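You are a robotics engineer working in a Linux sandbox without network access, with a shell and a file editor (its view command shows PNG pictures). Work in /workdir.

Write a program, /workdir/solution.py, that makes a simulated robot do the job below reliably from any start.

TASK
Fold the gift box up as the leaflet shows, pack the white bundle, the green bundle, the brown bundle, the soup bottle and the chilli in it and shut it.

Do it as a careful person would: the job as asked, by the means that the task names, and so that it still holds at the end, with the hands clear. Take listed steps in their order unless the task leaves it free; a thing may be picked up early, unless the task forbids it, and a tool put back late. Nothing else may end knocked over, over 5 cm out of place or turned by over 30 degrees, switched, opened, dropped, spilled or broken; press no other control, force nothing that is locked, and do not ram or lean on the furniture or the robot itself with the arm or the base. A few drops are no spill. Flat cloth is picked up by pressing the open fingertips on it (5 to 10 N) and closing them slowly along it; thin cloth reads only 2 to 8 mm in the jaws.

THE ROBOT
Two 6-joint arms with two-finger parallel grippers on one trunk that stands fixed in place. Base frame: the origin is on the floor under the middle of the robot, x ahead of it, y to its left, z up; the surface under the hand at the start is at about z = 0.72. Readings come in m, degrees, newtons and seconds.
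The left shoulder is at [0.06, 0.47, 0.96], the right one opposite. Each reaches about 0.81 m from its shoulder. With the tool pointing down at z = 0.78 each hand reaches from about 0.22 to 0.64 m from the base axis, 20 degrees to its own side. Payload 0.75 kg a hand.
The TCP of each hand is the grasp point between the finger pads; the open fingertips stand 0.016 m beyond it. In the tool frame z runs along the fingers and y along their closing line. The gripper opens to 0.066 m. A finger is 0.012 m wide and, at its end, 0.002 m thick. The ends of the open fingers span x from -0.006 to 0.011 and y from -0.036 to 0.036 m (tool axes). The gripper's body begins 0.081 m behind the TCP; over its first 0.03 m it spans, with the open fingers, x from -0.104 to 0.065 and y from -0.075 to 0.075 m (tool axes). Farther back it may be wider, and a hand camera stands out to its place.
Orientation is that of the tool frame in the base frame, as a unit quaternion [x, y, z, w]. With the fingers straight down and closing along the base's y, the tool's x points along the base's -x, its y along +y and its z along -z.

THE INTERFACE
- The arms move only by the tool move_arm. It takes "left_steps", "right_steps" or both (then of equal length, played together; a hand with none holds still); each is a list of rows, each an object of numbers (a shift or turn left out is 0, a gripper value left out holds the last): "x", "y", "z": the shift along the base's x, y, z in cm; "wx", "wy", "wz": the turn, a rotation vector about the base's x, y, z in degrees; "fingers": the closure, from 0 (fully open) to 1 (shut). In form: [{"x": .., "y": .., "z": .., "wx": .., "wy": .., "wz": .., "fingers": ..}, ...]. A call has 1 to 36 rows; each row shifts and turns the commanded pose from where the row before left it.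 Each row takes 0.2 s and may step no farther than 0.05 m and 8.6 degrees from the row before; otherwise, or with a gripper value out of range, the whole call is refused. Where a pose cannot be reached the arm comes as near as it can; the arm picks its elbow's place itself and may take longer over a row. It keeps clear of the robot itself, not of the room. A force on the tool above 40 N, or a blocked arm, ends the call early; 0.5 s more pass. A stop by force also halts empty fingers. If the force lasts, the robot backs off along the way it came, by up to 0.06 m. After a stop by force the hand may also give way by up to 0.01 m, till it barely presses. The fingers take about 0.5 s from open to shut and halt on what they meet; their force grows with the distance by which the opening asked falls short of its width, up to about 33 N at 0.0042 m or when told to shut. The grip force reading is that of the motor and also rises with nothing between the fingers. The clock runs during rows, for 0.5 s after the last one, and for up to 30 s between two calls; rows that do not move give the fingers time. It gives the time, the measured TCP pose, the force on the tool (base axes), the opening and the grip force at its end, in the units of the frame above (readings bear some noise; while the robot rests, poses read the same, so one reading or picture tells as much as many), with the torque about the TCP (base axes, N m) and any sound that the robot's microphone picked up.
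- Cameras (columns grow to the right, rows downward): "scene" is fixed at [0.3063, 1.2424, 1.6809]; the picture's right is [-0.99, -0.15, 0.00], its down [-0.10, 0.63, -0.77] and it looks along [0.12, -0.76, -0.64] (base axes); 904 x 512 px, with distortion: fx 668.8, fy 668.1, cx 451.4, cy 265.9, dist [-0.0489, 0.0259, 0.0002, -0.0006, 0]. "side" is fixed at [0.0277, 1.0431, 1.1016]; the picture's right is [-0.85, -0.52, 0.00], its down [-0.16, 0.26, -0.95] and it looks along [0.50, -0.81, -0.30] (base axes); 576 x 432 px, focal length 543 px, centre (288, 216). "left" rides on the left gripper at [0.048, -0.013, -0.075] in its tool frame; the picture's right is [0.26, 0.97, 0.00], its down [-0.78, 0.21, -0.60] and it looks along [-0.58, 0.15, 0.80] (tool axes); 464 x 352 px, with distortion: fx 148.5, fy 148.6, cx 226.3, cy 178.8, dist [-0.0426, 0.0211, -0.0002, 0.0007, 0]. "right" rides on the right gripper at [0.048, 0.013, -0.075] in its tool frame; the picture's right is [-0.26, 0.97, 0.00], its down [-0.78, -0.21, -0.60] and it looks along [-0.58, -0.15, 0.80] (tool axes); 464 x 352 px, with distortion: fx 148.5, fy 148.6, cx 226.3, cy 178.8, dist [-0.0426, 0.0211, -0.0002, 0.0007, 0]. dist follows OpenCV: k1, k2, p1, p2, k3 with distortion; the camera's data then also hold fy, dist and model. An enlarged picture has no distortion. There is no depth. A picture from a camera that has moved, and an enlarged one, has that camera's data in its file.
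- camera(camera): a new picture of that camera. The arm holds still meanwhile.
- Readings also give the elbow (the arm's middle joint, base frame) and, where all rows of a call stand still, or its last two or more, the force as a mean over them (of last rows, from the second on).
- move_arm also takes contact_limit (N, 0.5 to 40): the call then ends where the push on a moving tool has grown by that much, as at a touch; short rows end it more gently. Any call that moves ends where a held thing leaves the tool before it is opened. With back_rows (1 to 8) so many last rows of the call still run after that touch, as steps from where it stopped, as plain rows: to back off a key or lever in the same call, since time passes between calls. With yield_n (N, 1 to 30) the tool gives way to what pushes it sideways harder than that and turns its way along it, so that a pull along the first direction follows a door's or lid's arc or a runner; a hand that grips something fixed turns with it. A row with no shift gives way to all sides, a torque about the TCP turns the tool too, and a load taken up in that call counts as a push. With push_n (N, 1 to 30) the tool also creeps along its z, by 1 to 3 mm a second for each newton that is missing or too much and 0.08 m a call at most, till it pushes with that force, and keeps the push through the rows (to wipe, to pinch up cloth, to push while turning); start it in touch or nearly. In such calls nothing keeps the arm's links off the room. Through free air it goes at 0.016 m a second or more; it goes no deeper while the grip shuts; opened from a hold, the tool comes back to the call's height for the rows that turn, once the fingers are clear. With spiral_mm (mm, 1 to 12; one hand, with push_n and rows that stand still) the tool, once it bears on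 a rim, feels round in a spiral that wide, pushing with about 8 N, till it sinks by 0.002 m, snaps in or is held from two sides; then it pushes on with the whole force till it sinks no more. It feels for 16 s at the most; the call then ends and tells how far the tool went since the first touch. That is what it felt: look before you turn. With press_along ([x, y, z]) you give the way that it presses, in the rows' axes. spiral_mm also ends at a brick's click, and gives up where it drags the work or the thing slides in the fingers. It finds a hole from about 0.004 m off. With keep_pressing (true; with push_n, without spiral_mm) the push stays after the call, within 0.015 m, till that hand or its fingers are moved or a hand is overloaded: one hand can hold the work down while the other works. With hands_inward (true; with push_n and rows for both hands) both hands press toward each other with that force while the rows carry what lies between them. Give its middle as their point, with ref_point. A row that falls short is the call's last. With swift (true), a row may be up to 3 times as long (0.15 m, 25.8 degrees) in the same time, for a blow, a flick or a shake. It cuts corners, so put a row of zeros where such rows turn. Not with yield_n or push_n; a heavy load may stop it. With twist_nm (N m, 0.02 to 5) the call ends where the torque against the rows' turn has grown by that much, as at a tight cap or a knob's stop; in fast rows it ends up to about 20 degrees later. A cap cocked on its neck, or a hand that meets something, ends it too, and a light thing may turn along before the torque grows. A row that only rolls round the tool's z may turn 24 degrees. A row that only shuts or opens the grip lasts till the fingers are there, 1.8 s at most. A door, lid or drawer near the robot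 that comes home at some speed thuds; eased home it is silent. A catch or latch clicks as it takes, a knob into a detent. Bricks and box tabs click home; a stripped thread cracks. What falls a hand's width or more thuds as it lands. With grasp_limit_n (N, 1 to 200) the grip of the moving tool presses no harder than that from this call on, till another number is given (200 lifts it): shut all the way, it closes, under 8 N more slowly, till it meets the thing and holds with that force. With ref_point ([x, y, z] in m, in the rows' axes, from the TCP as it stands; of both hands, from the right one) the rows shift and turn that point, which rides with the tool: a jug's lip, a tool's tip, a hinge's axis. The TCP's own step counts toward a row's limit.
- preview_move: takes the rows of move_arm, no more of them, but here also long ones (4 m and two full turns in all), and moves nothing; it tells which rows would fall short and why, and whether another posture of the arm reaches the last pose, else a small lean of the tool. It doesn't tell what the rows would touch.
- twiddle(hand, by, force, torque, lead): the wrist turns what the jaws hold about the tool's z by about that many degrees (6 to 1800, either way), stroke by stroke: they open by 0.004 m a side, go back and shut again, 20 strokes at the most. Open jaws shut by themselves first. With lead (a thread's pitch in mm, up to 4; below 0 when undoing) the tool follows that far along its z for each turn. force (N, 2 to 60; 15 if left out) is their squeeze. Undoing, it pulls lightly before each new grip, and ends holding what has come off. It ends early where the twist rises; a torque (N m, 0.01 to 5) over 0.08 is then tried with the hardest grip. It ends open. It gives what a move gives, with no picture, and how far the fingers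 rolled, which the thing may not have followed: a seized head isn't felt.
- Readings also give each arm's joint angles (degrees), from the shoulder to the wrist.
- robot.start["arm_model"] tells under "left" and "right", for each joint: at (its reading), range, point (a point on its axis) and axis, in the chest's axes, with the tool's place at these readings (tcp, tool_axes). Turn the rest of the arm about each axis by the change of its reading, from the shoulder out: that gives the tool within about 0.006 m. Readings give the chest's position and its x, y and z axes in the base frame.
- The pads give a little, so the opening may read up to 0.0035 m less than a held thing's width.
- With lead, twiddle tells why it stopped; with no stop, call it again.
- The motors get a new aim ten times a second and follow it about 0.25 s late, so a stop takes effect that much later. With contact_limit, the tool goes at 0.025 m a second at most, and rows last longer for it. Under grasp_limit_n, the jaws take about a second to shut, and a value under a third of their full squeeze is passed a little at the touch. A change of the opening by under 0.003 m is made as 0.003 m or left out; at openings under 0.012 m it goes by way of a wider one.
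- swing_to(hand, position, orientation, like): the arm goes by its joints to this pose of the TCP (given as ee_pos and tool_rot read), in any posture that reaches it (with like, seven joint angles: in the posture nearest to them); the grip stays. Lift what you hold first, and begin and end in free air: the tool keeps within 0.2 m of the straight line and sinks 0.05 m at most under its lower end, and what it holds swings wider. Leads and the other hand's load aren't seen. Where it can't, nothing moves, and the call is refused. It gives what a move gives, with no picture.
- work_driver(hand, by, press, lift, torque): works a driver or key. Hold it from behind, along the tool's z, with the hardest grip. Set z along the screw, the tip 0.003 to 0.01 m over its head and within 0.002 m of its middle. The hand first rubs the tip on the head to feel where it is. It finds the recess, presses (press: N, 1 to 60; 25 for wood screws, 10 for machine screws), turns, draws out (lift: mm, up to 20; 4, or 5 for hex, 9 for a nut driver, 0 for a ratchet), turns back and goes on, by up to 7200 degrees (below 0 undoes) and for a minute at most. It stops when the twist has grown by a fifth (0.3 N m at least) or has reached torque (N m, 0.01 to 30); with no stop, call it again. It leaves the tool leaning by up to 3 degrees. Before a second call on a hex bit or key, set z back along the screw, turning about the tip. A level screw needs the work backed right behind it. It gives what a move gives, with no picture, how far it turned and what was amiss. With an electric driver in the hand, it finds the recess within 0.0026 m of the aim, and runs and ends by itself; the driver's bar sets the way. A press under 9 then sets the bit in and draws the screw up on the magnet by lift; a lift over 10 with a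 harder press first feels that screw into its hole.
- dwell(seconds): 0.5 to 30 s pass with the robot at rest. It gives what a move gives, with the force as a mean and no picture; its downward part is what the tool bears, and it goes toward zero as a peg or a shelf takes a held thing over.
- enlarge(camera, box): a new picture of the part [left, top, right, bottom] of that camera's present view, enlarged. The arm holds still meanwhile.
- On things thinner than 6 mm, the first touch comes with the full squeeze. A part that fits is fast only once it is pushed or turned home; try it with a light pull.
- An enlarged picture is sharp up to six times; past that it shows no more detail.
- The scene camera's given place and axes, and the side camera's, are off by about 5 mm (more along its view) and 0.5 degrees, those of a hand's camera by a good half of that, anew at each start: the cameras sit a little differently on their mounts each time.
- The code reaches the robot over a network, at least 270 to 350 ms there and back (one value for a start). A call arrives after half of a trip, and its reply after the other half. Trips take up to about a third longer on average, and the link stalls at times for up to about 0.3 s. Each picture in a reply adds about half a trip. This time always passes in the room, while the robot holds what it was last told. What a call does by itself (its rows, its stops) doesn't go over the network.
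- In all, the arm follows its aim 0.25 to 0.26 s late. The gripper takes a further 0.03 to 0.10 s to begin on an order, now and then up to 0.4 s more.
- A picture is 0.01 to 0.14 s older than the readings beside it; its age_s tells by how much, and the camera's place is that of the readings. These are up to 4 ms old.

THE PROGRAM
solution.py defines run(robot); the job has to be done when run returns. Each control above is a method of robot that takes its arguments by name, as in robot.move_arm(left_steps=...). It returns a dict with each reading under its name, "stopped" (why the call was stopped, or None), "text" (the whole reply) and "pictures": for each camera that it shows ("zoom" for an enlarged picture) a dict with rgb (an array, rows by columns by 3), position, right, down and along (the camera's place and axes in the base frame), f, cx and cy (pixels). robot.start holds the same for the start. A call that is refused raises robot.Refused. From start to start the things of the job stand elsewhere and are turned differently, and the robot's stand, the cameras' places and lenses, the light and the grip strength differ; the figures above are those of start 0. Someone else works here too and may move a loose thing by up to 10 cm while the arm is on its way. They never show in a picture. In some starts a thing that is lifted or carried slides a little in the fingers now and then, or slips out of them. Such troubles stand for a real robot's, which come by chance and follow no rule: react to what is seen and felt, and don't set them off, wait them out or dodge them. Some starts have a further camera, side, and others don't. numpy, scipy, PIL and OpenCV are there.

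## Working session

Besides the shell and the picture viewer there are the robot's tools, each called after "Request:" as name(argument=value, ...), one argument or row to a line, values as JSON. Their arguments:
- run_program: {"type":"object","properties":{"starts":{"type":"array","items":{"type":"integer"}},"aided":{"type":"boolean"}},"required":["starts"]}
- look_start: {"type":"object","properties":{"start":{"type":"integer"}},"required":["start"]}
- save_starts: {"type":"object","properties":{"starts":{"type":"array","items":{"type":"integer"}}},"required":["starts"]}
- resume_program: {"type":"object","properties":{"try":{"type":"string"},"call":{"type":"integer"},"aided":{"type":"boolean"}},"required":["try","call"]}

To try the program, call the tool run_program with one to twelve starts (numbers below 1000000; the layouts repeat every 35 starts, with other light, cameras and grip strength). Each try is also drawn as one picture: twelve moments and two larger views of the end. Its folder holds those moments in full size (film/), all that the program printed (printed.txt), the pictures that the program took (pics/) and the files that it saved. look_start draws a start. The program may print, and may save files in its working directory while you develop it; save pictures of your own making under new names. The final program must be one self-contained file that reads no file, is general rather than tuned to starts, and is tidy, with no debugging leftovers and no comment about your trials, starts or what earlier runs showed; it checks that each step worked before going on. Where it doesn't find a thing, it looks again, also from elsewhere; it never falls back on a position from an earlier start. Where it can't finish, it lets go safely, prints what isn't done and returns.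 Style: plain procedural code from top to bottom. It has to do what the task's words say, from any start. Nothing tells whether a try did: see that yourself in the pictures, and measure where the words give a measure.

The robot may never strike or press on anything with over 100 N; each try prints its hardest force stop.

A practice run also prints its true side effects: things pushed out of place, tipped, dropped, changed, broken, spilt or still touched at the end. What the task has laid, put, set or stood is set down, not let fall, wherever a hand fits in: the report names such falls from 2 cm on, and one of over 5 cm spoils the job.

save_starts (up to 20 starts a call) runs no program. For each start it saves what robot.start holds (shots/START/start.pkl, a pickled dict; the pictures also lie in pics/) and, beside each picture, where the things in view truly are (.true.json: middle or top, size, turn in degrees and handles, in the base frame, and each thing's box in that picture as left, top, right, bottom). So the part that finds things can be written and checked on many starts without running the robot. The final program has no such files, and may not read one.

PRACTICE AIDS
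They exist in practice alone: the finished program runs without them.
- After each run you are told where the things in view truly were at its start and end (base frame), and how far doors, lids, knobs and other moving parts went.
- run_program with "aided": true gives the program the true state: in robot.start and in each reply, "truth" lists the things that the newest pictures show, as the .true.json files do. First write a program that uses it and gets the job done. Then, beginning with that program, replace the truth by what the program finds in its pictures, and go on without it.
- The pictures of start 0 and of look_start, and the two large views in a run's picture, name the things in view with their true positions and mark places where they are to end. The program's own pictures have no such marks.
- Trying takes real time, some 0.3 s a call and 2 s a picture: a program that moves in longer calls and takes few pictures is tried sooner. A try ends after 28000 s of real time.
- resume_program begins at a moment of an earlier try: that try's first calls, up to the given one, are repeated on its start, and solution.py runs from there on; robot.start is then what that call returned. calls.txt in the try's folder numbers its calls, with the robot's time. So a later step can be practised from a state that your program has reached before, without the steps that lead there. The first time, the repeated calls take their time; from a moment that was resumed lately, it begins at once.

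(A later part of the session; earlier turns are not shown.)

```bash
cd /workdir && ls && wc -l solution.py && cat src/mk && tail -30 solution.py
```

```text
__pycache__
dev
pics
runs
shots
solution.py
src
start0
tmp
1718 solution.py
#!/bin/bash
cd /workdir/src; cat [a-e]_*.py ${1:+shim.py} "$@" > ../solution.py; python3 -m py_compile ../solution.py; date
    return r
def resume(run,n):
    a,b=pickle.loads(pickle.load(open(f'/workdir/runs/{run}/snaps.pkl','rb'))[n]); state.update(fixed={},loose=()); state.update(a); D.update(b)
def resume_any(*options):
    for run,n in options:
        if abs(pickle.loads(pickle.load(open(f'/workdir/runs/{run}/snaps.pkl','rb'))[n])[0]['reply']['t']-state['robot'].start['t'])<3: return resume(run,n)
    raise KeyError(state['robot'].start['t'])
def steps(first=0,last=99):
    for s in STEPS[first:last]:
        def logged():
            say('==',s.__name__,D['n'],'t%.0f'%state['reply']['t']); snap()
            try: s()
            except Exception as e:
                say('TROUBLE',D['n'],repr(e)[:200],' '.join('%s:%d'%(f.name,f.lineno) for f in traceback.extract_tb(e.__traceback__)[1:] if f.name not in('wrapped','require')),changes()); raise
        assert any(attempt(logged) for _ in range(D.get('tries',3)))


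def run(robot):
    robot=Spy(robot)
    if 'left_ee_pos' in robot.start: begin(robot)
    state['robot']=robot
    try: main()
    except Exception as e:
        say('FAIL',D['n'],repr(e)[:300],' '.join('%s:%d'%(f.name,f.lineno) for f in traceback.extract_tb(e.__traceback__)[2:]),changes())
    else: say('DONE',D['n'],'t%.0f'%state['reply']['t'],{SHORT.get(k,k):round(v) for k,v in true_box(D['now']).items()})
    finally:
        if not D['dry']: pickle.dump(D['views'],open('views.pkl','wb')); pickle.dump(D['snaps'],open('snaps.pkl','wb'))
def main():
    steps()
    wait(30)
```

Request:
run_program(
  starts=[44,45,50,51,52,53,54,70,72,74,75,76],
  aided=true,
)

```text
start 44: the program ran to its end; ended at 1915 s after 792 calls; force stops 0; side effects: none; picture: runs/080_start44/film.png
truly, at the start (base frame, m): gift box middle [0.399, 0.112, 0.721], turned 15.0 degrees; white bundle middle [0.467, -0.145, 0.73], turned -7.0 degrees; gift box inside top [0.398, 0.113, 0.723], turned 15.0 degrees; green bundle middle [0.341, -0.219, 0.73], turned -3.0 degrees; brown bundle middle [0.313, -0.306, 0.73], turned 2.0 degrees; soup bottle middle [0.552, -0.236, 0.732], turned 88.0 degrees; chilli middle [0.517, -0.355, 0.733], turned 4.0 degrees; gift box left front ear middle [0.303, -0.026, 0.721], turned to -0.0 degrees (shut 90.0, open 0.0); gift box left side middle [0.275, 0.078, 0.721], turned to 0.0 degrees (shut 90.0, open 0.0); gift box front wall middle [0.427, 0.007, 0.721], turned to -0.0 degrees (shut 90.0, open 0.0); gift box wall top middle [0.435, -0.022, 0.721], turned to -0.0 degrees (shut 90.0, open 0.0); gift box inner wall middle [0.442, -0.05, 0.721], turned to -0.0 degrees (shut 90.0, open 0.0); gift box left back ear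 middle [0.247, 0.182, 0.721], turned to 0.0 degrees (shut 90.0, open 0.0); gift box back wall middle [0.37, 0.216, 0.721], turned to -0.0 degrees (shut 90.0, open 0.0); gift box right front ear middle [0.55, 0.041, 0.721], turned to -0.0 degrees (shut 90.0, open 0.0); gift box right side middle [0.522, 0.145, 0.721], turned to 0.0 degrees (shut 90.0, open 0.0)
truly, at the end (base frame, m): gift box middle [0.396, -0.06, 0.721], turned 1.0 degrees; white bundle middle [0.397, -0.108, 0.733], turned 1.0 degrees; gift box inside top [0.396, -0.058, 0.723], turned 1.0 degrees; green bundle middle [0.397, -0.078, 0.733], turned 1.0 degrees; brown bundle middle [0.394, -0.048, 0.733], turned 1.0 degrees; soup bottle middle [0.425, -0.01, 0.735], turned -179.0 degrees; chilli middle [0.342, -0.011, 0.736], turned -84.0 degrees; gift box wall top middle [0.397, -0.139, 0.775], turned to 88.9 degrees (shut 90.0, open 0.0); gift box front wall middle [0.397, -0.142, 0.748], turned to 89.5 degrees (shut 90.0, open 0.0); gift box left front ear middle [0.325, -0.14, 0.748], turned to 89.6 degrees (shut 90.0, open 0.0); gift box inner wall middle [0.397, -0.135, 0.749], turned to 90.3 degrees (shut 90.0, open 0.0); gift box lid flap middle [0.397, -0.13, 0.752], turned to 87.2 degrees (shut 90.0, open 0.0); gift box right front ear middle [0.47, -0.137, 0.748], turned to 89.6 degrees (shut 90.0, open 0.0); gift box lid middle [0.396, -0.053, 0.774], turned to 92.5 degrees (shut 90.0, open 0.0); gift box left lid wing middle [0.3, -0.058, 0.754], turned to 93.0 degrees (shut 90.0, open 0.0); gift box left side middle [0.294, -0.062, 0.748], turned to 89.5 degrees (shut 90.0, open 0.0)
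truly, parts that move: gift box left front ear turns from 90 (shut) to 0 (open) degrees: -0 at the start, -65.4 to 155.7 on the way, 89.6 at the end; gift box left side turns from 90 (shut) to 0 (open) degrees: 0 at the start, 0 to 156.8 on the way, 89.5 at the end; gift box front wall turns from 90 (shut) to 0 (open) degrees: -0 at the start, -0.1 to 90.5 on the way, 89.5 at the end; gift box wall top turns from 90 (shut) to 0 (open) degrees: -0 at the start, -0.1 to 97.7 on the way, 88.9 at the end; gift box inner wall turns from 90 (shut) to 0 (open) degrees: -0 at the start, -0 to 110.5 on the way, 90.3 at the end; gift box left back ear turns from 90 (shut) to 0 (open) degrees: 0 at the start, -65.3 to 157.9 on the way, 89.5 at the end; gift box back wall turns from 90 (shut) to 0 (open) degrees: -0 at the start, -0.9 to 90.5 on the way, 87.6 at the end; gift box right front ear turns from 90 (shut) to 0 (open) degrees: -0 at the start, -77.2 to 154.5 on the way, 89.6 at the end

start 45: the program ran to its end; ended at 1990 s after 843 calls; force stops 0; side effects: none; picture: runs/080_start45/film.png
truly, at the start (base frame, m): gift box middle [0.427, 0.309, 0.721], turned 25.0 degrees; white bundle middle [0.28, -0.221, 0.73], turned 15.0 degrees; gift box inside top [0.426, 0.31, 0.723], turned 25.0 degrees; green bundle middle [0.405, 0.035, 0.73], turned 3.0 degrees; brown bundle middle [0.552, 0.058, 0.73], turned -78.0 degrees; soup bottle middle [0.384, -0.113, 0.732], turned -160.0 degrees; chilli middle [0.536, -0.145, 0.733], turned 108.0 degrees; gift box front wall middle [0.473, 0.211, 0.721], turned to -0.0 degrees (shut 90.0, open 0.0); gift box right side middle [0.543, 0.363, 0.721], turned to 0.0 degrees (shut 90.0, open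 0.0); gift box wall top middle [0.486, 0.184, 0.721], turned to -0.0 degrees (shut 90.0, open 0.0); gift box right front ear middle [0.588, 0.266, 0.721], turned to -0.0 degrees (shut 90.0, open 0.0); gift box inner wall middle [0.498, 0.157, 0.721], turned to -0.0 degrees (shut 90.0, open 0.0); gift box back wall middle [0.381, 0.406, 0.721], turned to -0.0 degrees (shut 90.0, open 0.0); leaflet middle [0.713, 0.252, 0.853], turned -94.0 degrees; gift box right back ear middle [0.497, 0.46, 0.721], turned to 0.0 degrees (shut 90.0, open 0.0); gift box left side middle [0.311, 0.254, 0.721], turned to 0.0 degrees (shut 90.0, open 0.0)
truly, at the end (base frame, m): gift box middle [0.399, -0.065, 0.721], turned -2.0 degrees; white bundle middle [0.394, -0.111, 0.733], turned 178.0 degrees; gift box inside top [0.399, -0.063, 0.723], turned -2.0 degrees; green bundle middle [0.399, -0.081, 0.733], turned 178.0 degrees; brown bundle middle [0.403, -0.052, 0.733], turned -2.0 degrees; soup bottle middle [0.427, -0.018, 0.735], turned -2.0 degrees; chilli middle [0.348, -0.012, 0.736], turned 135.0 degrees; gift box wall top middle [0.396, -0.143, 0.775], turned to 86.1 degrees (shut 90.0, open 0.0); gift box front wall middle [0.396, -0.146, 0.748], turned to 89.5 degrees (shut 90.0, open 0.0); gift box lid flap middle [0.397, -0.135, 0.756], turned to 88.3 degrees (shut 90.0, open 0.0); gift box inner wall middle [0.397, -0.139, 0.749], turned to 93.2 degrees (shut 90.0, open 0.0); gift box left front ear middle [0.324, -0.141, 0.748], turned to 89.6 degrees (shut 90.0, open 0.0); gift box right front ear middle [0.469, -0.145, 0.748], turned to 89.6 degrees (shut 90.0, open 0.0); gift box lid middle [0.399, -0.057, 0.776], turned to 91.2 degrees (shut 90.0, open 0.0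); gift box left lid wing middle [0.303, -0.058, 0.756], turned to 92.2 degrees (shut 90.0, open 0.0); gift box left side middle [0.297, -0.061, 0.748], turned to 89.5 degrees (shut 90.0, open 0.0)
truly, parts that move: gift box front wall turns from 90 (shut) to 0 (open) degrees: -0 at the start, -0.1 to 90.5 on the way, 89.5 at the end; gift box right side turns from 90 (shut) to 0 (open) degrees: 0 at the start, 0 to 160.5 on the way, 89.5 at the end; gift box wall top turns from 90 (shut) to 0 (open) degrees: -0 at the start, -0 to 97.6 on the way, 86.1 at the end; gift box right front ear turns from 90 (shut) to 0 (open) degrees: -0 at the start, -76.9 to 154.9 on the way, 89.6 at the end; gift box inner wall turns from 90 (shut) to 0 (open) degrees: -0 at the start, -0 to 109.8 on the way, 93.2 at the end; gift box back wall turns from 90 (shut) to 0 (open) degrees: -0 at the start, -1.1 to 90.5 on the way, 87.5 at the end; gift box right back ear turns from 90 (shut) to 0 (open) degrees: 0 at the start, -76.9 to 153.4 on the way, 89.5 at the end; gift box left side turns from 90 (shut) to 0 (open) degrees: 0 at the start, 0 to 158.2 on the way, 89.5 at the end

start 50: the program ran to its end; ended at 1878 s after 781 calls; force stops 0; side effects: none; picture: runs/080_start50/film.png
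truly, at the start (base frame, m): gift box middle [0.42, 0.267, 0.721], turned 4.0 degrees; white bundle middle [0.402, -0.018, 0.73], turned -1.0 degrees; gift box inside top [0.42, 0.269, 0.723], turned 4.0 degrees; green bundle middle [0.333, -0.115, 0.73], turned 10.0 degrees; brown bundle middle [0.437, -0.279, 0.73], turned 95.0 degrees; soup bottle middle [0.552, -0.155, 0.732], turned 3.0 degrees; chilli middle [0.533, 0.024, 0.733], turned 29.0 degrees; gift box front wall middle [0.427, 0.159, 0.721], turned to -0.0 degrees (shut 90.0, open 0.0); gift box wall top middle [0.429, 0.13, 0.721], turned to -0.0 degrees (shut 90.0, open 0.0); gift box left front ear middle [0.3, 0.151, 0.721], turned to -0.0 degrees (shut 90.0, open 0.0); gift box inner wall middle [0.431, 0.1, 0.721], turned to -0.0 degrees (shut 90.0, open 0.0); gift box left side middle [0.292, 0.259, 0.721], turned to 0.0 degrees (shut 90.0, open 0.0); gift box right front ear middle [0.555, 0.169, 0.721], turned to -0.0 degrees (shut 90.0, open 0.0); gift box back wall middle [0.412, 0.375, 0.721], turned to -0.0 degrees (shut 90.0, open 0.0); gift box right side middle [0.548, 0.276, 0.721], turned to 0.0 degrees (shut 90.0, open 0.0); gift box left back ear middle [0.285, 0.366, 0.721], turned to 0.0 degrees (shut 90.0, open 0.0)
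truly, at the end (base frame, m): gift box middle [0.398, -0.071, 0.721], turned -2.0 degrees; white bundle middle [0.395, -0.122, 0.733], turned -2.0 degrees; gift box inside top [0.398, -0.069, 0.723], turned -2.0 degrees; green bundle middle [0.396, -0.087, 0.733], turned 178.0 degrees; brown bundle middle [0.399, -0.059, 0.733], turned 177.0 degrees; soup bottle middle [0.425, -0.023, 0.735], turned 178.0 degrees; chilli middle [0.345, -0.017, 0.736], turned 147.0 degrees; gift box wall top middle [0.395, -0.149, 0.775], turned to 83.1 degrees (shut 90.0, open 0.0); gift box front wall middle [0.394, -0.153, 0.748], turned to 89.5 degrees (shut 90.0, open 0.0); gift box left front ear middle [0.322, -0.147, 0.748], turned to 89.6 degrees (shut 90.0, open 0.0); gift box inner wall middle [0.395, -0.146, 0.749], turned to 96.1 degrees (shut 90.0, open 0.0); gift box lid flap middle [0.395, -0.142, 0.746], turned to 88.0 degrees (shut 90.0, open 0.0); gift box right front ear middle [0.467, -0.152, 0.748], turned to 89.6 degrees (shut 90.0, open 0.0); gift box lid middle [0.398, -0.066, 0.772], turned to 92.2 degrees (shut 90.0, open 0.0); gift box left lid wing middle [0.301, -0.065, 0.751], turned to 91.8 degrees (shut 90.0, open 0.0); gift box left side middle [0.296, -0.067, 0.748], turned to 89.5 degrees (shut 90.0, open 0.0)
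truly, parts that move: gift box front wall turns from 90 (shut) to 0 (open) degrees: -0 at the start, -0.1 to 90.5 on the way, 89.5 at the end; gift box wall top turns from 90 (shut) to 0 (open) degrees: -0 at the start, -0.2 to 97.7 on the way, 83.1 at the end; gift box left front ear turns from 90 (shut) to 0 (open) degrees: -0 at the start, -45.1 to 156.9 on the way, 89.6 at the end; gift box inner wall turns from 90 (shut) to 0 (open) degrees: -0 at the start, -0 to 107.9 on the way, 96.1 at the end; gift box left side turns from 90 (shut) to 0 (open) degrees: 0 at the start, 0 to 150.9 on the way, 89.5 at the end; gift box right front ear turns from 90 (shut) to 0 (open) degrees: -0 at the start, -76.7 to 156.3 on the way, 89.6 at the end; gift box back wall turns from 90 (shut) to 0 (open) degrees: -0 at the start, -0.5 to 90.5 on the way, 89.9 at the end; gift box right side turns from 90 (shut) to 0 (open) degrees: 0 at the start, 0 to 160.4 on the way, 89.4 at the end

start 51: the program ran to its end; ended at 2167 s after 887 calls; force stops 0; side effects: none; picture: runs/080_start51/film.png
truly, at the start (base frame, m): gift box middle [0.383, 0.34, 0.721], turned 12.0 degrees; white bundle middle [0.361, 0.064, 0.73], turned 19.0 degrees; gift box inside top [0.382, 0.341, 0.723], turned 12.0 degrees; green bundle middle [0.329, -0.133, 0.73], turned -118.0 degrees; brown bundle middle [0.502, -0.109, 0.73], turned -118.0 degrees; soup bottle middle [0.514, 0.054, 0.732], turned 25.0 degrees; chilli middle [0.556, 0.129, 0.733], turned 54.0 degrees; gift box left front ear middle [0.279, 0.208, 0.721], turned to -0.0 degrees (shut 90.0, open 0.0); gift box inner wall middle [0.417, 0.176, 0.721], turned to -0.0 degrees (shut 90.0, open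 0.0); gift box right side middle [0.508, 0.366, 0.721], turned to 0.0 degrees (shut 90.0, open 0.0); gift box front wall middle [0.405, 0.234, 0.721], turned to -0.0 degrees (shut 90.0, open 0.0); gift box wall top middle [0.411, 0.204, 0.721], turned to -0.0 degrees (shut 90.0, open 0.0); gift box right front ear middle [0.53, 0.261, 0.721], turned to -0.0 degrees (shut 90.0, open 0.0); gift box back wall middle [0.361, 0.446, 0.721], turned to -0.0 degrees (shut 90.0, open 0.0); leaflet middle [0.687, 0.416, 0.853], turned -80.0 degrees; gift box right back ear middle [0.486, 0.471, 0.721], turned to 0.0 degrees (shut 90.0, open 0.0)
truly, at the end (base frame, m): gift box middle [0.401, -0.062, 0.721], turned 1.0 degrees; white bundle middle [0.403, -0.113, 0.733], turned -178.0 degrees; gift box inside top [0.401, -0.061, 0.723], turned 1.0 degrees; green bundle middle [0.397, -0.083, 0.733], turned 1.0 degrees; brown bundle middle [0.399, -0.051, 0.733], turned 0.0 degrees; soup bottle middle [0.428, -0.015, 0.735], turned -1.0 degrees; chilli middle [0.348, -0.01, 0.736], turned -140.0 degrees; gift box wall top middle [0.402, -0.141, 0.775], turned to 89.4 degrees (shut 90.0, open 0.0); gift box front wall middle [0.402, -0.144, 0.748], turned to 89.5 degrees (shut 90.0, open 0.0); gift box left front ear middle [0.33, -0.141, 0.748], turned to 89.6 degrees (shut 90.0, open 0.0); gift box inner wall middle [0.402, -0.137, 0.749], turned to 89.8 degrees (shut 90.0, open 0.0); gift box lid flap middle [0.402, -0.134, 0.746], turned to 88.0 degrees (shut 90.0, open 0.0); gift box right front ear middle [0.475, -0.14, 0.748], turned to 89.6 degrees (shut 90.0, open 0.0); gift box lid middle [0.401, -0.057, 0.771], turned to 92.2 degrees (shut 90.0, open 0.0); gift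 box left lid wing middle [0.305, -0.061, 0.751], turned to 93.0 degrees (shut 90.0, open 0.0); gift box left side middle [0.3, -0.063, 0.748], turned to 89.5 degrees (shut 90.0, open 0.0)
truly, parts that move: gift box left front ear turns from 90 (shut) to 0 (open) degrees: -0 at the start, -50.2 to 154.7 on the way, 89.6 at the end; gift box inner wall turns from 90 (shut) to 0 (open) degrees: -0 at the start, -0 to 110.2 on the way, 89.8 at the end; gift box right side turns from 90 (shut) to 0 (open) degrees: 0 at the start, 0 to 160.5 on the way, 89.5 at the end; gift box front wall turns from 90 (shut) to 0 (open) degrees: -0 at the start, -0.1 to 90.5 on the way, 89.5 at the end; gift box wall top turns from 90 (shut) to 0 (open) degrees: -0 at the start, -0.3 to 97.2 on the way, 89.4 at the end; gift box right front ear turns from 90 (shut) to 0 (open) degrees: -0 at the start, -77.1 to 157.8 on the way, 89.6 at the end; gift box back wall turns from 90 (shut) to 0 (open) degrees: -0 at the start, -0.3 to 90.5 on the way, 90.3 at the end; gift box right back ear turns from 90 (shut) to 0 (open) degrees: 0 at the start, -77.1 to 152.8 on the way, 89.8 at the end

start 52: the program ran to its end; ended at 1967 s after 820 calls; force stops 0; side effects: none; picture: runs/080_start52/film.png
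truly, at the start (base frame, m): gift box middle [0.376, 0.231, 0.721], turned 26.0 degrees; white bundle middle [0.331, -0.019, 0.73], turned 8.0 degrees; gift box inside top [0.376, 0.233, 0.723], turned 26.0 degrees; green bundle middle [0.417, -0.127, 0.73], turned -3.0 degrees; brown bundle middle [0.39, -0.185, 0.73], turned 1.0 degrees; soup bottle middle [0.378, -0.313, 0.732], turned -53.0 degrees; chilli middle [0.548, -0.279, 0.733], turned 20.0 degrees; gift box left front ear middle [0.308, 0.079, 0.721], turned to -0.0 degrees (shut 90.0, open 0.0); gift box left side middle [0.261, 0.176, 0.721], turned to 0.0 degrees (shut 90.0, open 0.0); gift box front wall middle [0.423, 0.134, 0.721], turned to -0.0 degrees (shut 90.0, open 0.0); gift box wall top middle [0.436, 0.107, 0.721], turned to -0.0 degrees (shut 90.0, open 0.0); gift box inner wall middle [0.449, 0.08, 0.721], turned to -0.0 degrees (shut 90.0, open 0.0); gift box left back ear middle [0.214, 0.273, 0.721], turned to 0.0 degrees (shut 90.0, open 0.0); gift box back wall middle [0.329, 0.329, 0.721], turned to -0.0 degrees (shut 90.0, open 0.0); gift box right front ear middle [0.538, 0.19, 0.721], turned to -0.0 degrees (shut 90.0, open 0.0); gift box right side middle [0.492, 0.287, 0.721], turned to 0.0 degrees (shut 90.0, open 0.0)
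truly, at the end (base frame, m): gift box middle [0.394, -0.064, 0.721], turned 4.0 degrees; white bundle middle [0.398, -0.116, 0.734], turned -176.0 degrees; gift box inside top [0.394, -0.063, 0.723], turned 4.0 degrees; green bundle middle [0.397, -0.079, 0.733], turned 4.0 degrees; brown bundle middle [0.392, -0.051, 0.733], turned -177.0 degrees; soup bottle middle [0.414, -0.014, 0.735], turned 4.0 degrees; chilli middle [0.337, -0.017, 0.736], turned 84.0 degrees; gift box wall top middle [0.399, -0.143, 0.775], turned to 79.1 degrees (shut 90.0, open 0.0); gift box left front ear middle [0.327, -0.147, 0.748], turned to 89.6 degrees (shut 90.0, open 0.0); gift box front wall middle [0.4, -0.146, 0.748], turned to 89.6 degrees (shut 90.0, open 0.0); gift box lid flap middle [0.399, -0.135, 0.755], turned to 88.2 degrees (shut 90.0, open 0.0); gift box inner wall middle [0.399, -0.139, 0.75], turned to 100.0 degrees (shut 90.0, open 0.0); gift box right front ear middle [0.472, -0.138, 0.748], turned to 89.6 degrees (shut 90.0, open 0.0); gift box lid middle [0.394, -0.057, 0.776], turned to 91.5 degrees (shut 90.0, open 0.0); gift box left lid wing middle [0.299, -0.067, 0.755], turned to 94.2 degrees (shut 90.0, open 0.0); gift box left side middle [0.293, -0.071, 0.748], turned to 89.5 degrees (shut 90.0, open 0.0)
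truly, parts that move: gift box left front ear turns from 90 (shut) to 0 (open) degrees: -0 at the start, -65.3 to 154 on the way, 89.6 at the end; gift box left side turns from 90 (shut) to 0 (open) degrees: 0 at the start, 0 to 156.8 on the way, 89.5 at the end; gift box front wall turns from 90 (shut) to 0 (open) degrees: -0 at the start, -0.1 to 90.6 on the way, 89.6 at the end; gift box wall top turns from 90 (shut) to 0 (open) degrees: -0 at the start, -0.4 to 79.3 on the way, 79.1 at the end; gift box inner wall turns from 90 (shut) to 0 (open) degrees: -0 at the start, -0 to 130.5 on the way, 100 at the end; gift box left back ear turns from 90 (shut) to 0 (open) degrees: 0 at the start, -65.3 to 157.1 on the way, 89.5 at the end; gift box back wall turns from 90 (shut) to 0 (open) degrees: -0 at the start, -0.6 to 90.5 on the way, 87.6 at the end; gift box right front ear turns from 90 (shut) to 0 (open) degrees: -0 at the start, -76.4 to 153.9 on the way, 89.6 at the end

start 53: the program ran to its end; ended at 1894 s after 780 calls; force stops 0; side effects: none; picture: runs/080_start53/film.png
truly, at the start (base frame, m): gift box middle [0.366, 0.159, 0.721], turned 23.0 degrees; white bundle middle [0.544, -0.19, 0.73], turned 97.0 degrees; gift box inside top [0.365, 0.16, 0.723], turned 23.0 degrees; green bundle middle [0.352, -0.169, 0.73], turned -40.0 degrees; brown bundle middle [0.381, -0.38, 0.73], turned 87.0 degrees; soup bottle middle [0.466, -0.219, 0.732], turned -100.0 degrees; chilli middle [0.521, -0.347, 0.733], turned -7.0 degrees; gift box front wall middle [0.409, 0.059, 0.721], turned to -0.0 degrees (shut 90.0, open 0.0); gift box wall top middle [0.42, 0.032, 0.721], turned to -0.0 degrees (shut 90.0, open 0.0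); gift box inner wall middle [0.432, 0.005, 0.721], turned to -0.0 degrees (shut 90.0, open 0.0); gift box right front ear middle [0.526, 0.11, 0.721], turned to -0.0 degrees (shut 90.0, open 0.0); gift box left front ear middle [0.291, 0.009, 0.721], turned to -0.0 degrees (shut 90.0, open 0.0); gift box right side middle [0.484, 0.209, 0.721], turned to 0.0 degrees (shut 90.0, open 0.0); gift box left side middle [0.248, 0.108, 0.721], turned to 0.0 degrees (shut 90.0, open 0.0); gift box back wall middle [0.324, 0.258, 0.721], turned to -0.0 degrees (shut 90.0, open 0.0); gift box right back ear middle [0.441, 0.308, 0.721], turned to 0.0 degrees (shut 90.0, open 0.0)
truly, at the end (base frame, m): gift box middle [0.402, -0.058, 0.721], turned -1.0 degrees; white bundle middle [0.401, -0.103, 0.733], turned 178.0 degrees; gift box inside top [0.402, -0.056, 0.723], turned -1.0 degrees; green bundle middle [0.399, -0.074, 0.733], turned -2.0 degrees; brown bundle middle [0.401, -0.044, 0.733], turned -2.0 degrees; soup bottle middle [0.432, -0.008, 0.735], turned -2.0 degrees; chilli middle [0.351, -0.003, 0.736], turned 52.0 degrees; gift box wall top middle [0.4, -0.137, 0.775], turned to 88.3 degrees (shut 90.0, open 0.0); gift box front wall middle [0.4, -0.14, 0.748], turned to 89.5 degrees (shut 90.0, open 0.0); gift box left front ear middle [0.328, -0.135, 0.748], turned to 89.6 degrees (shut 90.0, open 0.0); gift box inner wall middle [0.4, -0.133, 0.749], turned to 90.9 degrees (shut 90.0, open 0.0); gift box lid flap middle [0.4, -0.128, 0.746], turned to 86.0 degrees (shut 90.0, open 0.0); gift box right front ear middle [0.472, -0.138, 0.748], turned to 89.6 degrees (shut 90.0, open 0.0); gift box lid middle [0.402, -0.052, 0.771], turned to 93.9 degrees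 (shut 90.0, open 0.0); gift box left side middle [0.3, -0.056, 0.748], turned to 89.6 degrees (shut 90.0, open 0.0); gift box left lid wing middle [0.306, -0.052, 0.751], turned to 92.6 degrees (shut 90.0, open 0.0)
truly, parts that move: gift box front wall turns from 90 (shut) to 0 (open) degrees: -0 at the start, -0.1 to 90.5 on the way, 89.5 at the end; gift box wall top turns from 90 (shut) to 0 (open) degrees: -0 at the start, -0.5 to 97.2 on the way, 88.3 at the end; gift box inner wall turns from 90 (shut) to 0 (open) degrees: -0 at the start, -0 to 109.4 on the way, 90.9 at the end; gift box right front ear turns from 90 (shut) to 0 (open) degrees: -0 at the start, -76.4 to 155 on the way, 89.6 at the end; gift box left front ear turns from 90 (shut) to 0 (open) degrees: -0 at the start, -68.4 to 154.9 on the way, 89.6 at the end; gift box right side turns from 90 (shut) to 0 (open) degrees: 0 at the start, 0 to 160.3 on the way, 89.6 at the end; gift box left side turns from 90 (shut) to 0 (open) degrees: 0 at the start, 0 to 157.7 on the way, 89.6 at the end; gift box back wall turns from 90 (shut) to 0 (open) degrees: -0 at the start, -0.2 to 90.5 on the way, 88.4 at the end

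start 54: the program ran to its end; ended at 2086 s after 885 calls; force stops 0; side effects: none; picture: runs/080_start54/film.png
truly, at the start (base frame, m): gift box middle [0.35, 0.23, 0.721], turned 16.0 degrees; white bundle middle [0.394, -0.033, 0.73], turned 17.0 degrees; gift box inside top [0.35, 0.232, 0.723], turned 16.0 degrees; green bundle middle [0.362, -0.106, 0.73], turned -3.0 degrees; brown bundle middle [0.402, -0.234, 0.73], turned 57.0 degrees; soup bottle middle [0.586, 0.027, 0.732], turned -14.0 degrees; chilli middle [0.52, -0.135, 0.733], turned 33.0 degrees; gift box inner wall middle [0.396, 0.069, 0.721], turned to -0.0 degrees (shut 90.0, open 0.0); gift box wall top middle [0.388, 0.098, 0.721], turned to -0.0 degrees (shut 90.0, open 0.0); gift box front wall middle [0.38, 0.126, 0.721], turned to -0.0 degrees (shut 90.0, open 0.0); gift box left front ear middle [0.257, 0.092, 0.721], turned to -0.0 degrees (shut 90.0, open 0.0); gift box left side middle [0.227, 0.195, 0.721], turned to 0.0 degrees (shut 90.0, open 0.0); gift box right front ear middle [0.503, 0.162, 0.721], turned to -0.0 degrees (shut 90.0, open 0.0); gift box right side middle [0.473, 0.266, 0.721], turned to 0.0 degrees (shut 90.0, open 0.0); gift box back wall middle [0.32, 0.335, 0.721], turned to -0.0 degrees (shut 90.0, open 0.0); gift box left back ear middle [0.197, 0.299, 0.721], turned to 0.0 degrees (shut 90.0, open 0.0)
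truly, at the end (base frame, m): gift box middle [0.399, -0.061, 0.721], turned 1.0 degrees; white bundle middle [0.398, -0.108, 0.733], turned -178.0 degrees; gift box inside top [0.399, -0.059, 0.723], turned 1.0 degrees; green bundle middle [0.397, -0.081, 0.733], turned 0.0 degrees; brown bundle middle [0.398, -0.051, 0.733], turned 179.0 degrees; soup bottle middle [0.425, -0.013, 0.735], turned 1.0 degrees; chilli middle [0.345, -0.01, 0.736], turned 153.0 degrees; gift box wall top middle [0.4, -0.139, 0.775], turned to 86.1 degrees (shut 90.0, open 0.0); gift box left front ear middle [0.328, -0.14, 0.748], turned to 89.6 degrees (shut 90.0, open 0.0); gift box front wall middle [0.4, -0.143, 0.748], turned to 89.5 degrees (shut 90.0, open 0.0); gift box inner wall middle [0.4, -0.135, 0.749], turned to 93.1 degrees (shut 90.0, open 0.0); gift box lid flap middle [0.4, -0.131, 0.75], turned to 86.7 degrees (shut 90.0, open 0.0); gift box right front ear middle [0.472, -0.138, 0.748], turned to 89.6 degrees (shut 90.0, open 0.0); gift box lid middle [0.399, -0.054, 0.773], turned to 93.1 degrees (shut 90.0, open 0.0); gift box left lid wing middle [0.302, -0.058, 0.753], turned to 91.8 degrees (shut 90.0, open 0.0); gift box left side middle [0.297, -0.062, 0.748], turned to 89.5 degrees (shut 90.0, open 0.0)
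truly, parts that move: gift box inner wall turns from 90 (shut) to 0 (open) degrees: -0 at the start, -0 to 109.7 on the way, 93.1 at the end; gift box wall top turns from 90 (shut) to 0 (open) degrees: -0 at the start, -0.1 to 97.1 on the way, 86.1 at the end; gift box front wall turns from 90 (shut) to 0 (open) degrees: -0 at the start, -0.1 to 90.5 on the way, 89.5 at the end; gift box left front ear turns from 90 (shut) to 0 (open) degrees: -0 at the start, -69 to 154.2 on the way, 89.6 at the end; gift box left side turns from 90 (shut) to 0 (open) degrees: 0 at the start, 0 to 157.9 on the way, 89.5 at the end; gift box right front ear turns from 90 (shut) to 0 (open) degrees: -0 at the start, -76.8 to 152.4 on the way, 89.6 at the end; gift box right side turns from 90 (shut) to 0 (open) degrees: 0 at the start, 0 to 160.4 on the way, 89.5 at the end; gift box back wall turns from 90 (shut) to 0 (open) degrees: -0 at the start, -1 to 90.5 on the way, 87.7 at the end

start 70: the program ran to its end; ended at 1939 s after 800 calls; force stops 0; side effects: none; picture: runs/080_start70/film.png
truly, at the start (base frame, m): gift box middle [0.428, 0.296, 0.721], turned -25.0 degrees; white bundle middle [0.436, -0.002, 0.73], turned -22.0 degrees; gift box inside top [0.429, 0.297, 0.723], turned -25.0 degrees; green bundle middle [0.61, -0.14, 0.73], turned -101.0 degrees; brown bundle middle [0.433, -0.108, 0.73], turned 0.0 degrees; soup bottle middle [0.397, -0.23, 0.732], turned -173.0 degrees; chilli middle [0.51, -0.209, 0.733], turned -7.0 degrees; gift box wall top middle [0.371, 0.17, 0.721], turned to -0.0 degrees (shut 90.0, open 0.0); gift box front wall middle [0.383, 0.197, 0.721], turned to -0.0 degrees (shut 90.0, open 0.0); gift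 box inner wall middle [0.359, 0.143, 0.721], turned to -0.0 degrees (shut 90.0, open 0.0); gift box right front ear middle [0.5, 0.145, 0.721], turned to -0.0 degrees (shut 90.0, open 0.0); gift box left front ear middle [0.267, 0.251, 0.721], turned to -0.0 degrees (shut 90.0, open 0.0); gift box right side middle [0.545, 0.242, 0.721], turned to 0.0 degrees (shut 90.0, open 0.0); gift box left side middle [0.312, 0.349, 0.721], turned to 0.0 degrees (shut 90.0, open 0.0); gift box back wall middle [0.473, 0.394, 0.721], turned to -0.0 degrees (shut 90.0, open 0.0); gift box right back ear middle [0.589, 0.34, 0.721], turned to 0.0 degrees (shut 90.0, open 0.0)
truly, at the end (base frame, m): gift box middle [0.406, -0.061, 0.721], turned 0.0 degrees; white bundle middle [0.403, -0.107, 0.733], turned 0.0 degrees; gift box inside top [0.406, -0.059, 0.723], turned 0.0 degrees; green bundle middle [0.407, -0.08, 0.733], turned 1.0 degrees; brown bundle middle [0.407, -0.049, 0.733], turned -1.0 degrees; soup bottle middle [0.435, -0.012, 0.735], turned -1.0 degrees; chilli middle [0.353, -0.01, 0.736], turned 53.0 degrees; gift box wall top middle [0.405, -0.14, 0.775], turned to 85.1 degrees (shut 90.0, open 0.0); gift box front wall middle [0.405, -0.143, 0.748], turned to 89.5 degrees (shut 90.0, open 0.0); gift box left front ear middle [0.333, -0.139, 0.748], turned to 89.6 degrees (shut 90.0, open 0.0); gift box inner wall middle [0.405, -0.136, 0.749], turned to 94.1 degrees (shut 90.0, open 0.0); gift box lid flap middle [0.405, -0.132, 0.747], turned to 87.3 degrees (shut 90.0, open 0.0); gift box right front ear middle [0.478, -0.14, 0.748], turned to 89.6 degrees (shut 90.0, open 0.0); gift box lid middle [0.406, -0.055, 0.772], turned to 92.7 degrees (shut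 90.0, open 0.0); gift box left lid wing middle [0.31, -0.058, 0.752], turned to 93.2 degrees (shut 90.0, open 0.0); gift box left side middle [0.304, -0.061, 0.748], turned to 89.5 degrees (shut 90.0, open 0.0)
truly, parts that move: gift box wall top turns from 90 (shut) to 0 (open) degrees: -0 at the start, -0.3 to 97.7 on the way, 85.1 at the end; gift box front wall turns from 90 (shut) to 0 (open) degrees: -0 at the start, -0.1 to 90.5 on the way, 89.5 at the end; gift box inner wall turns from 90 (shut) to 0 (open) degrees: -0 at the start, -0 to 109.4 on the way, 94.1 at the end; gift box right front ear turns from 90 (shut) to 0 (open) degrees: -0 at the start, -77.4 to 155.9 on the way, 89.6 at the end; gift box left front ear turns from 90 (shut) to 0 (open) degrees: -0 at the start, -54 to 157.5 on the way, 89.6 at the end; gift box right side turns from 90 (shut) to 0 (open) degrees: 0 at the start, 0 to 160.6 on the way, 89.3 at the end; gift box left side turns from 90 (shut) to 0 (open) degrees: 0 at the start, 0 to 153.4 on the way, 89.5 at the end; gift box back wall turns from 90 (shut) to 0 (open) degrees: -0 at the start, -0.6 to 90.5 on the way, 89.1 at the end

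start 72: the program ran to its end; ended at 2036 s after 830 calls; force stops 0; side effects: none; picture: runs/080_start72/film.png
truly, at the start (base frame, m): gift box middle [0.309, 0.152, 0.721], turned 11.0 degrees; white bundle middle [0.321, -0.154, 0.73], turned -4.0 degrees; gift box inside top [0.309, 0.154, 0.723], turned 11.0 degrees; green bundle middle [0.528, -0.316, 0.73], turned -142.0 degrees; brown bundle middle [0.289, -0.232, 0.73], turned 11.0 degrees; soup bottle middle [0.495, -0.049, 0.732], turned -139.0 degrees; chilli middle [0.272, -0.36, 0.733], turned -158.0 degrees; gift box right front ear middle [0.455, 0.072, 0.721], turned to -0.0 degrees (shut 90.0, open 0.0); gift box front wall middle [0.33, 0.046, 0.721], turned to -0.0 degrees (shut 90.0, open 0.0); gift box wall top middle [0.336, 0.017, 0.721], turned to -0.0 degrees (shut 90.0, open 0.0); gift box inner wall middle [0.341, -0.012, 0.721], turned to -0.0 degrees (shut 90.0, open 0.0); gift box right side middle [0.435, 0.177, 0.721], turned to 0.0 degrees (shut 90.0, open 0.0); gift box left front ear middle [0.204, 0.022, 0.721], turned to -0.0 degrees (shut 90.0, open 0.0); gift box right back ear middle [0.414, 0.283, 0.721], turned to 0.0 degrees (shut 90.0, open 0.0); gift box back wall middle [0.288, 0.259, 0.721], turned to -0.0 degrees (shut 90.0, open 0.0); gift box left side middle [0.183, 0.128, 0.721], turned to 0.0 degrees (shut 90.0, open 0.0)
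truly, at the end (base frame, m): gift box middle [0.397, -0.067, 0.721], turned -2.0 degrees; white bundle middle [0.396, -0.118, 0.734], turned -1.0 degrees; gift box inside top [0.397, -0.065, 0.723], turned -2.0 degrees; green bundle middle [0.393, -0.084, 0.733], turned -1.0 degrees; brown bundle middle [0.396, -0.054, 0.733], turned 178.0 degrees; soup bottle middle [0.426, -0.019, 0.735], turned -1.0 degrees; chilli middle [0.347, -0.012, 0.736], turned -101.0 degrees; gift box wall top middle [0.394, -0.145, 0.775], turned to 81.9 degrees (shut 90.0, open 0.0); gift box front wall middle [0.394, -0.149, 0.748], turned to 89.5 degrees (shut 90.0, open 0.0); gift box inner wall middle [0.394, -0.142, 0.749], turned to 97.3 degrees (shut 90.0, open 0.0); gift box left front ear middle [0.322, -0.143, 0.748], turned to 89.6 degrees (shut 90.0, open 0.0); gift box lid flap middle [0.395, -0.138, 0.746], turned to 87.9 degrees (shut 90.0, open 0.0); gift box right front ear middle [0.467, -0.148, 0.748], turned to 89.6 degrees (shut 90.0, open 0.0); gift box lid middle [0.397, -0.062, 0.771], turned to 92.3 degrees (shut 90.0, open 0.0); gift box left side middle [0.295, -0.064, 0.748], turned to 89.5 degrees (shut 90.0, open 0.0); gift box right lid wing middle [0.493, -0.067, 0.751], turned to 92.8 degrees (shut 90.0, open 0.0)
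truly, parts that move: gift box right front ear turns from 90 (shut) to 0 (open) degrees: -0 at the start, -78 to 153.1 on the way, 89.6 at the end; gift box front wall turns from 90 (shut) to 0 (open) degrees: -0 at the start, -0.1 to 90.5 on the way, 89.5 at the end; gift box wall top turns from 90 (shut) to 0 (open) degrees: -0 at the start, -0.2 to 97.2 on the way, 81.9 at the end; gift box inner wall turns from 90 (shut) to 0 (open) degrees: -0 at the start, -0 to 110.2 on the way, 97.3 at the end; gift box right side turns from 90 (shut) to 0 (open) degrees: 0 at the start, 0 to 160.8 on the way, 89.5 at the end; gift box left front ear turns from 90 (shut) to 0 (open) degrees: -0 at the start, -69.1 to 152.9 on the way, 89.6 at the end; gift box right back ear turns from 90 (shut) to 0 (open) degrees: 0 at the start, -77.9 to 154.7 on the way, 89.7 at the end; gift box back wall turns from 90 (shut) to 0 (open) degrees: -0 at the start, -1.2 to 90.5 on the way, 90.1 at the end

start 74: the program ran to its end; ended at 1980 s after 827 calls; force stops 0; side effects: none; picture: runs/080_start74/film.png
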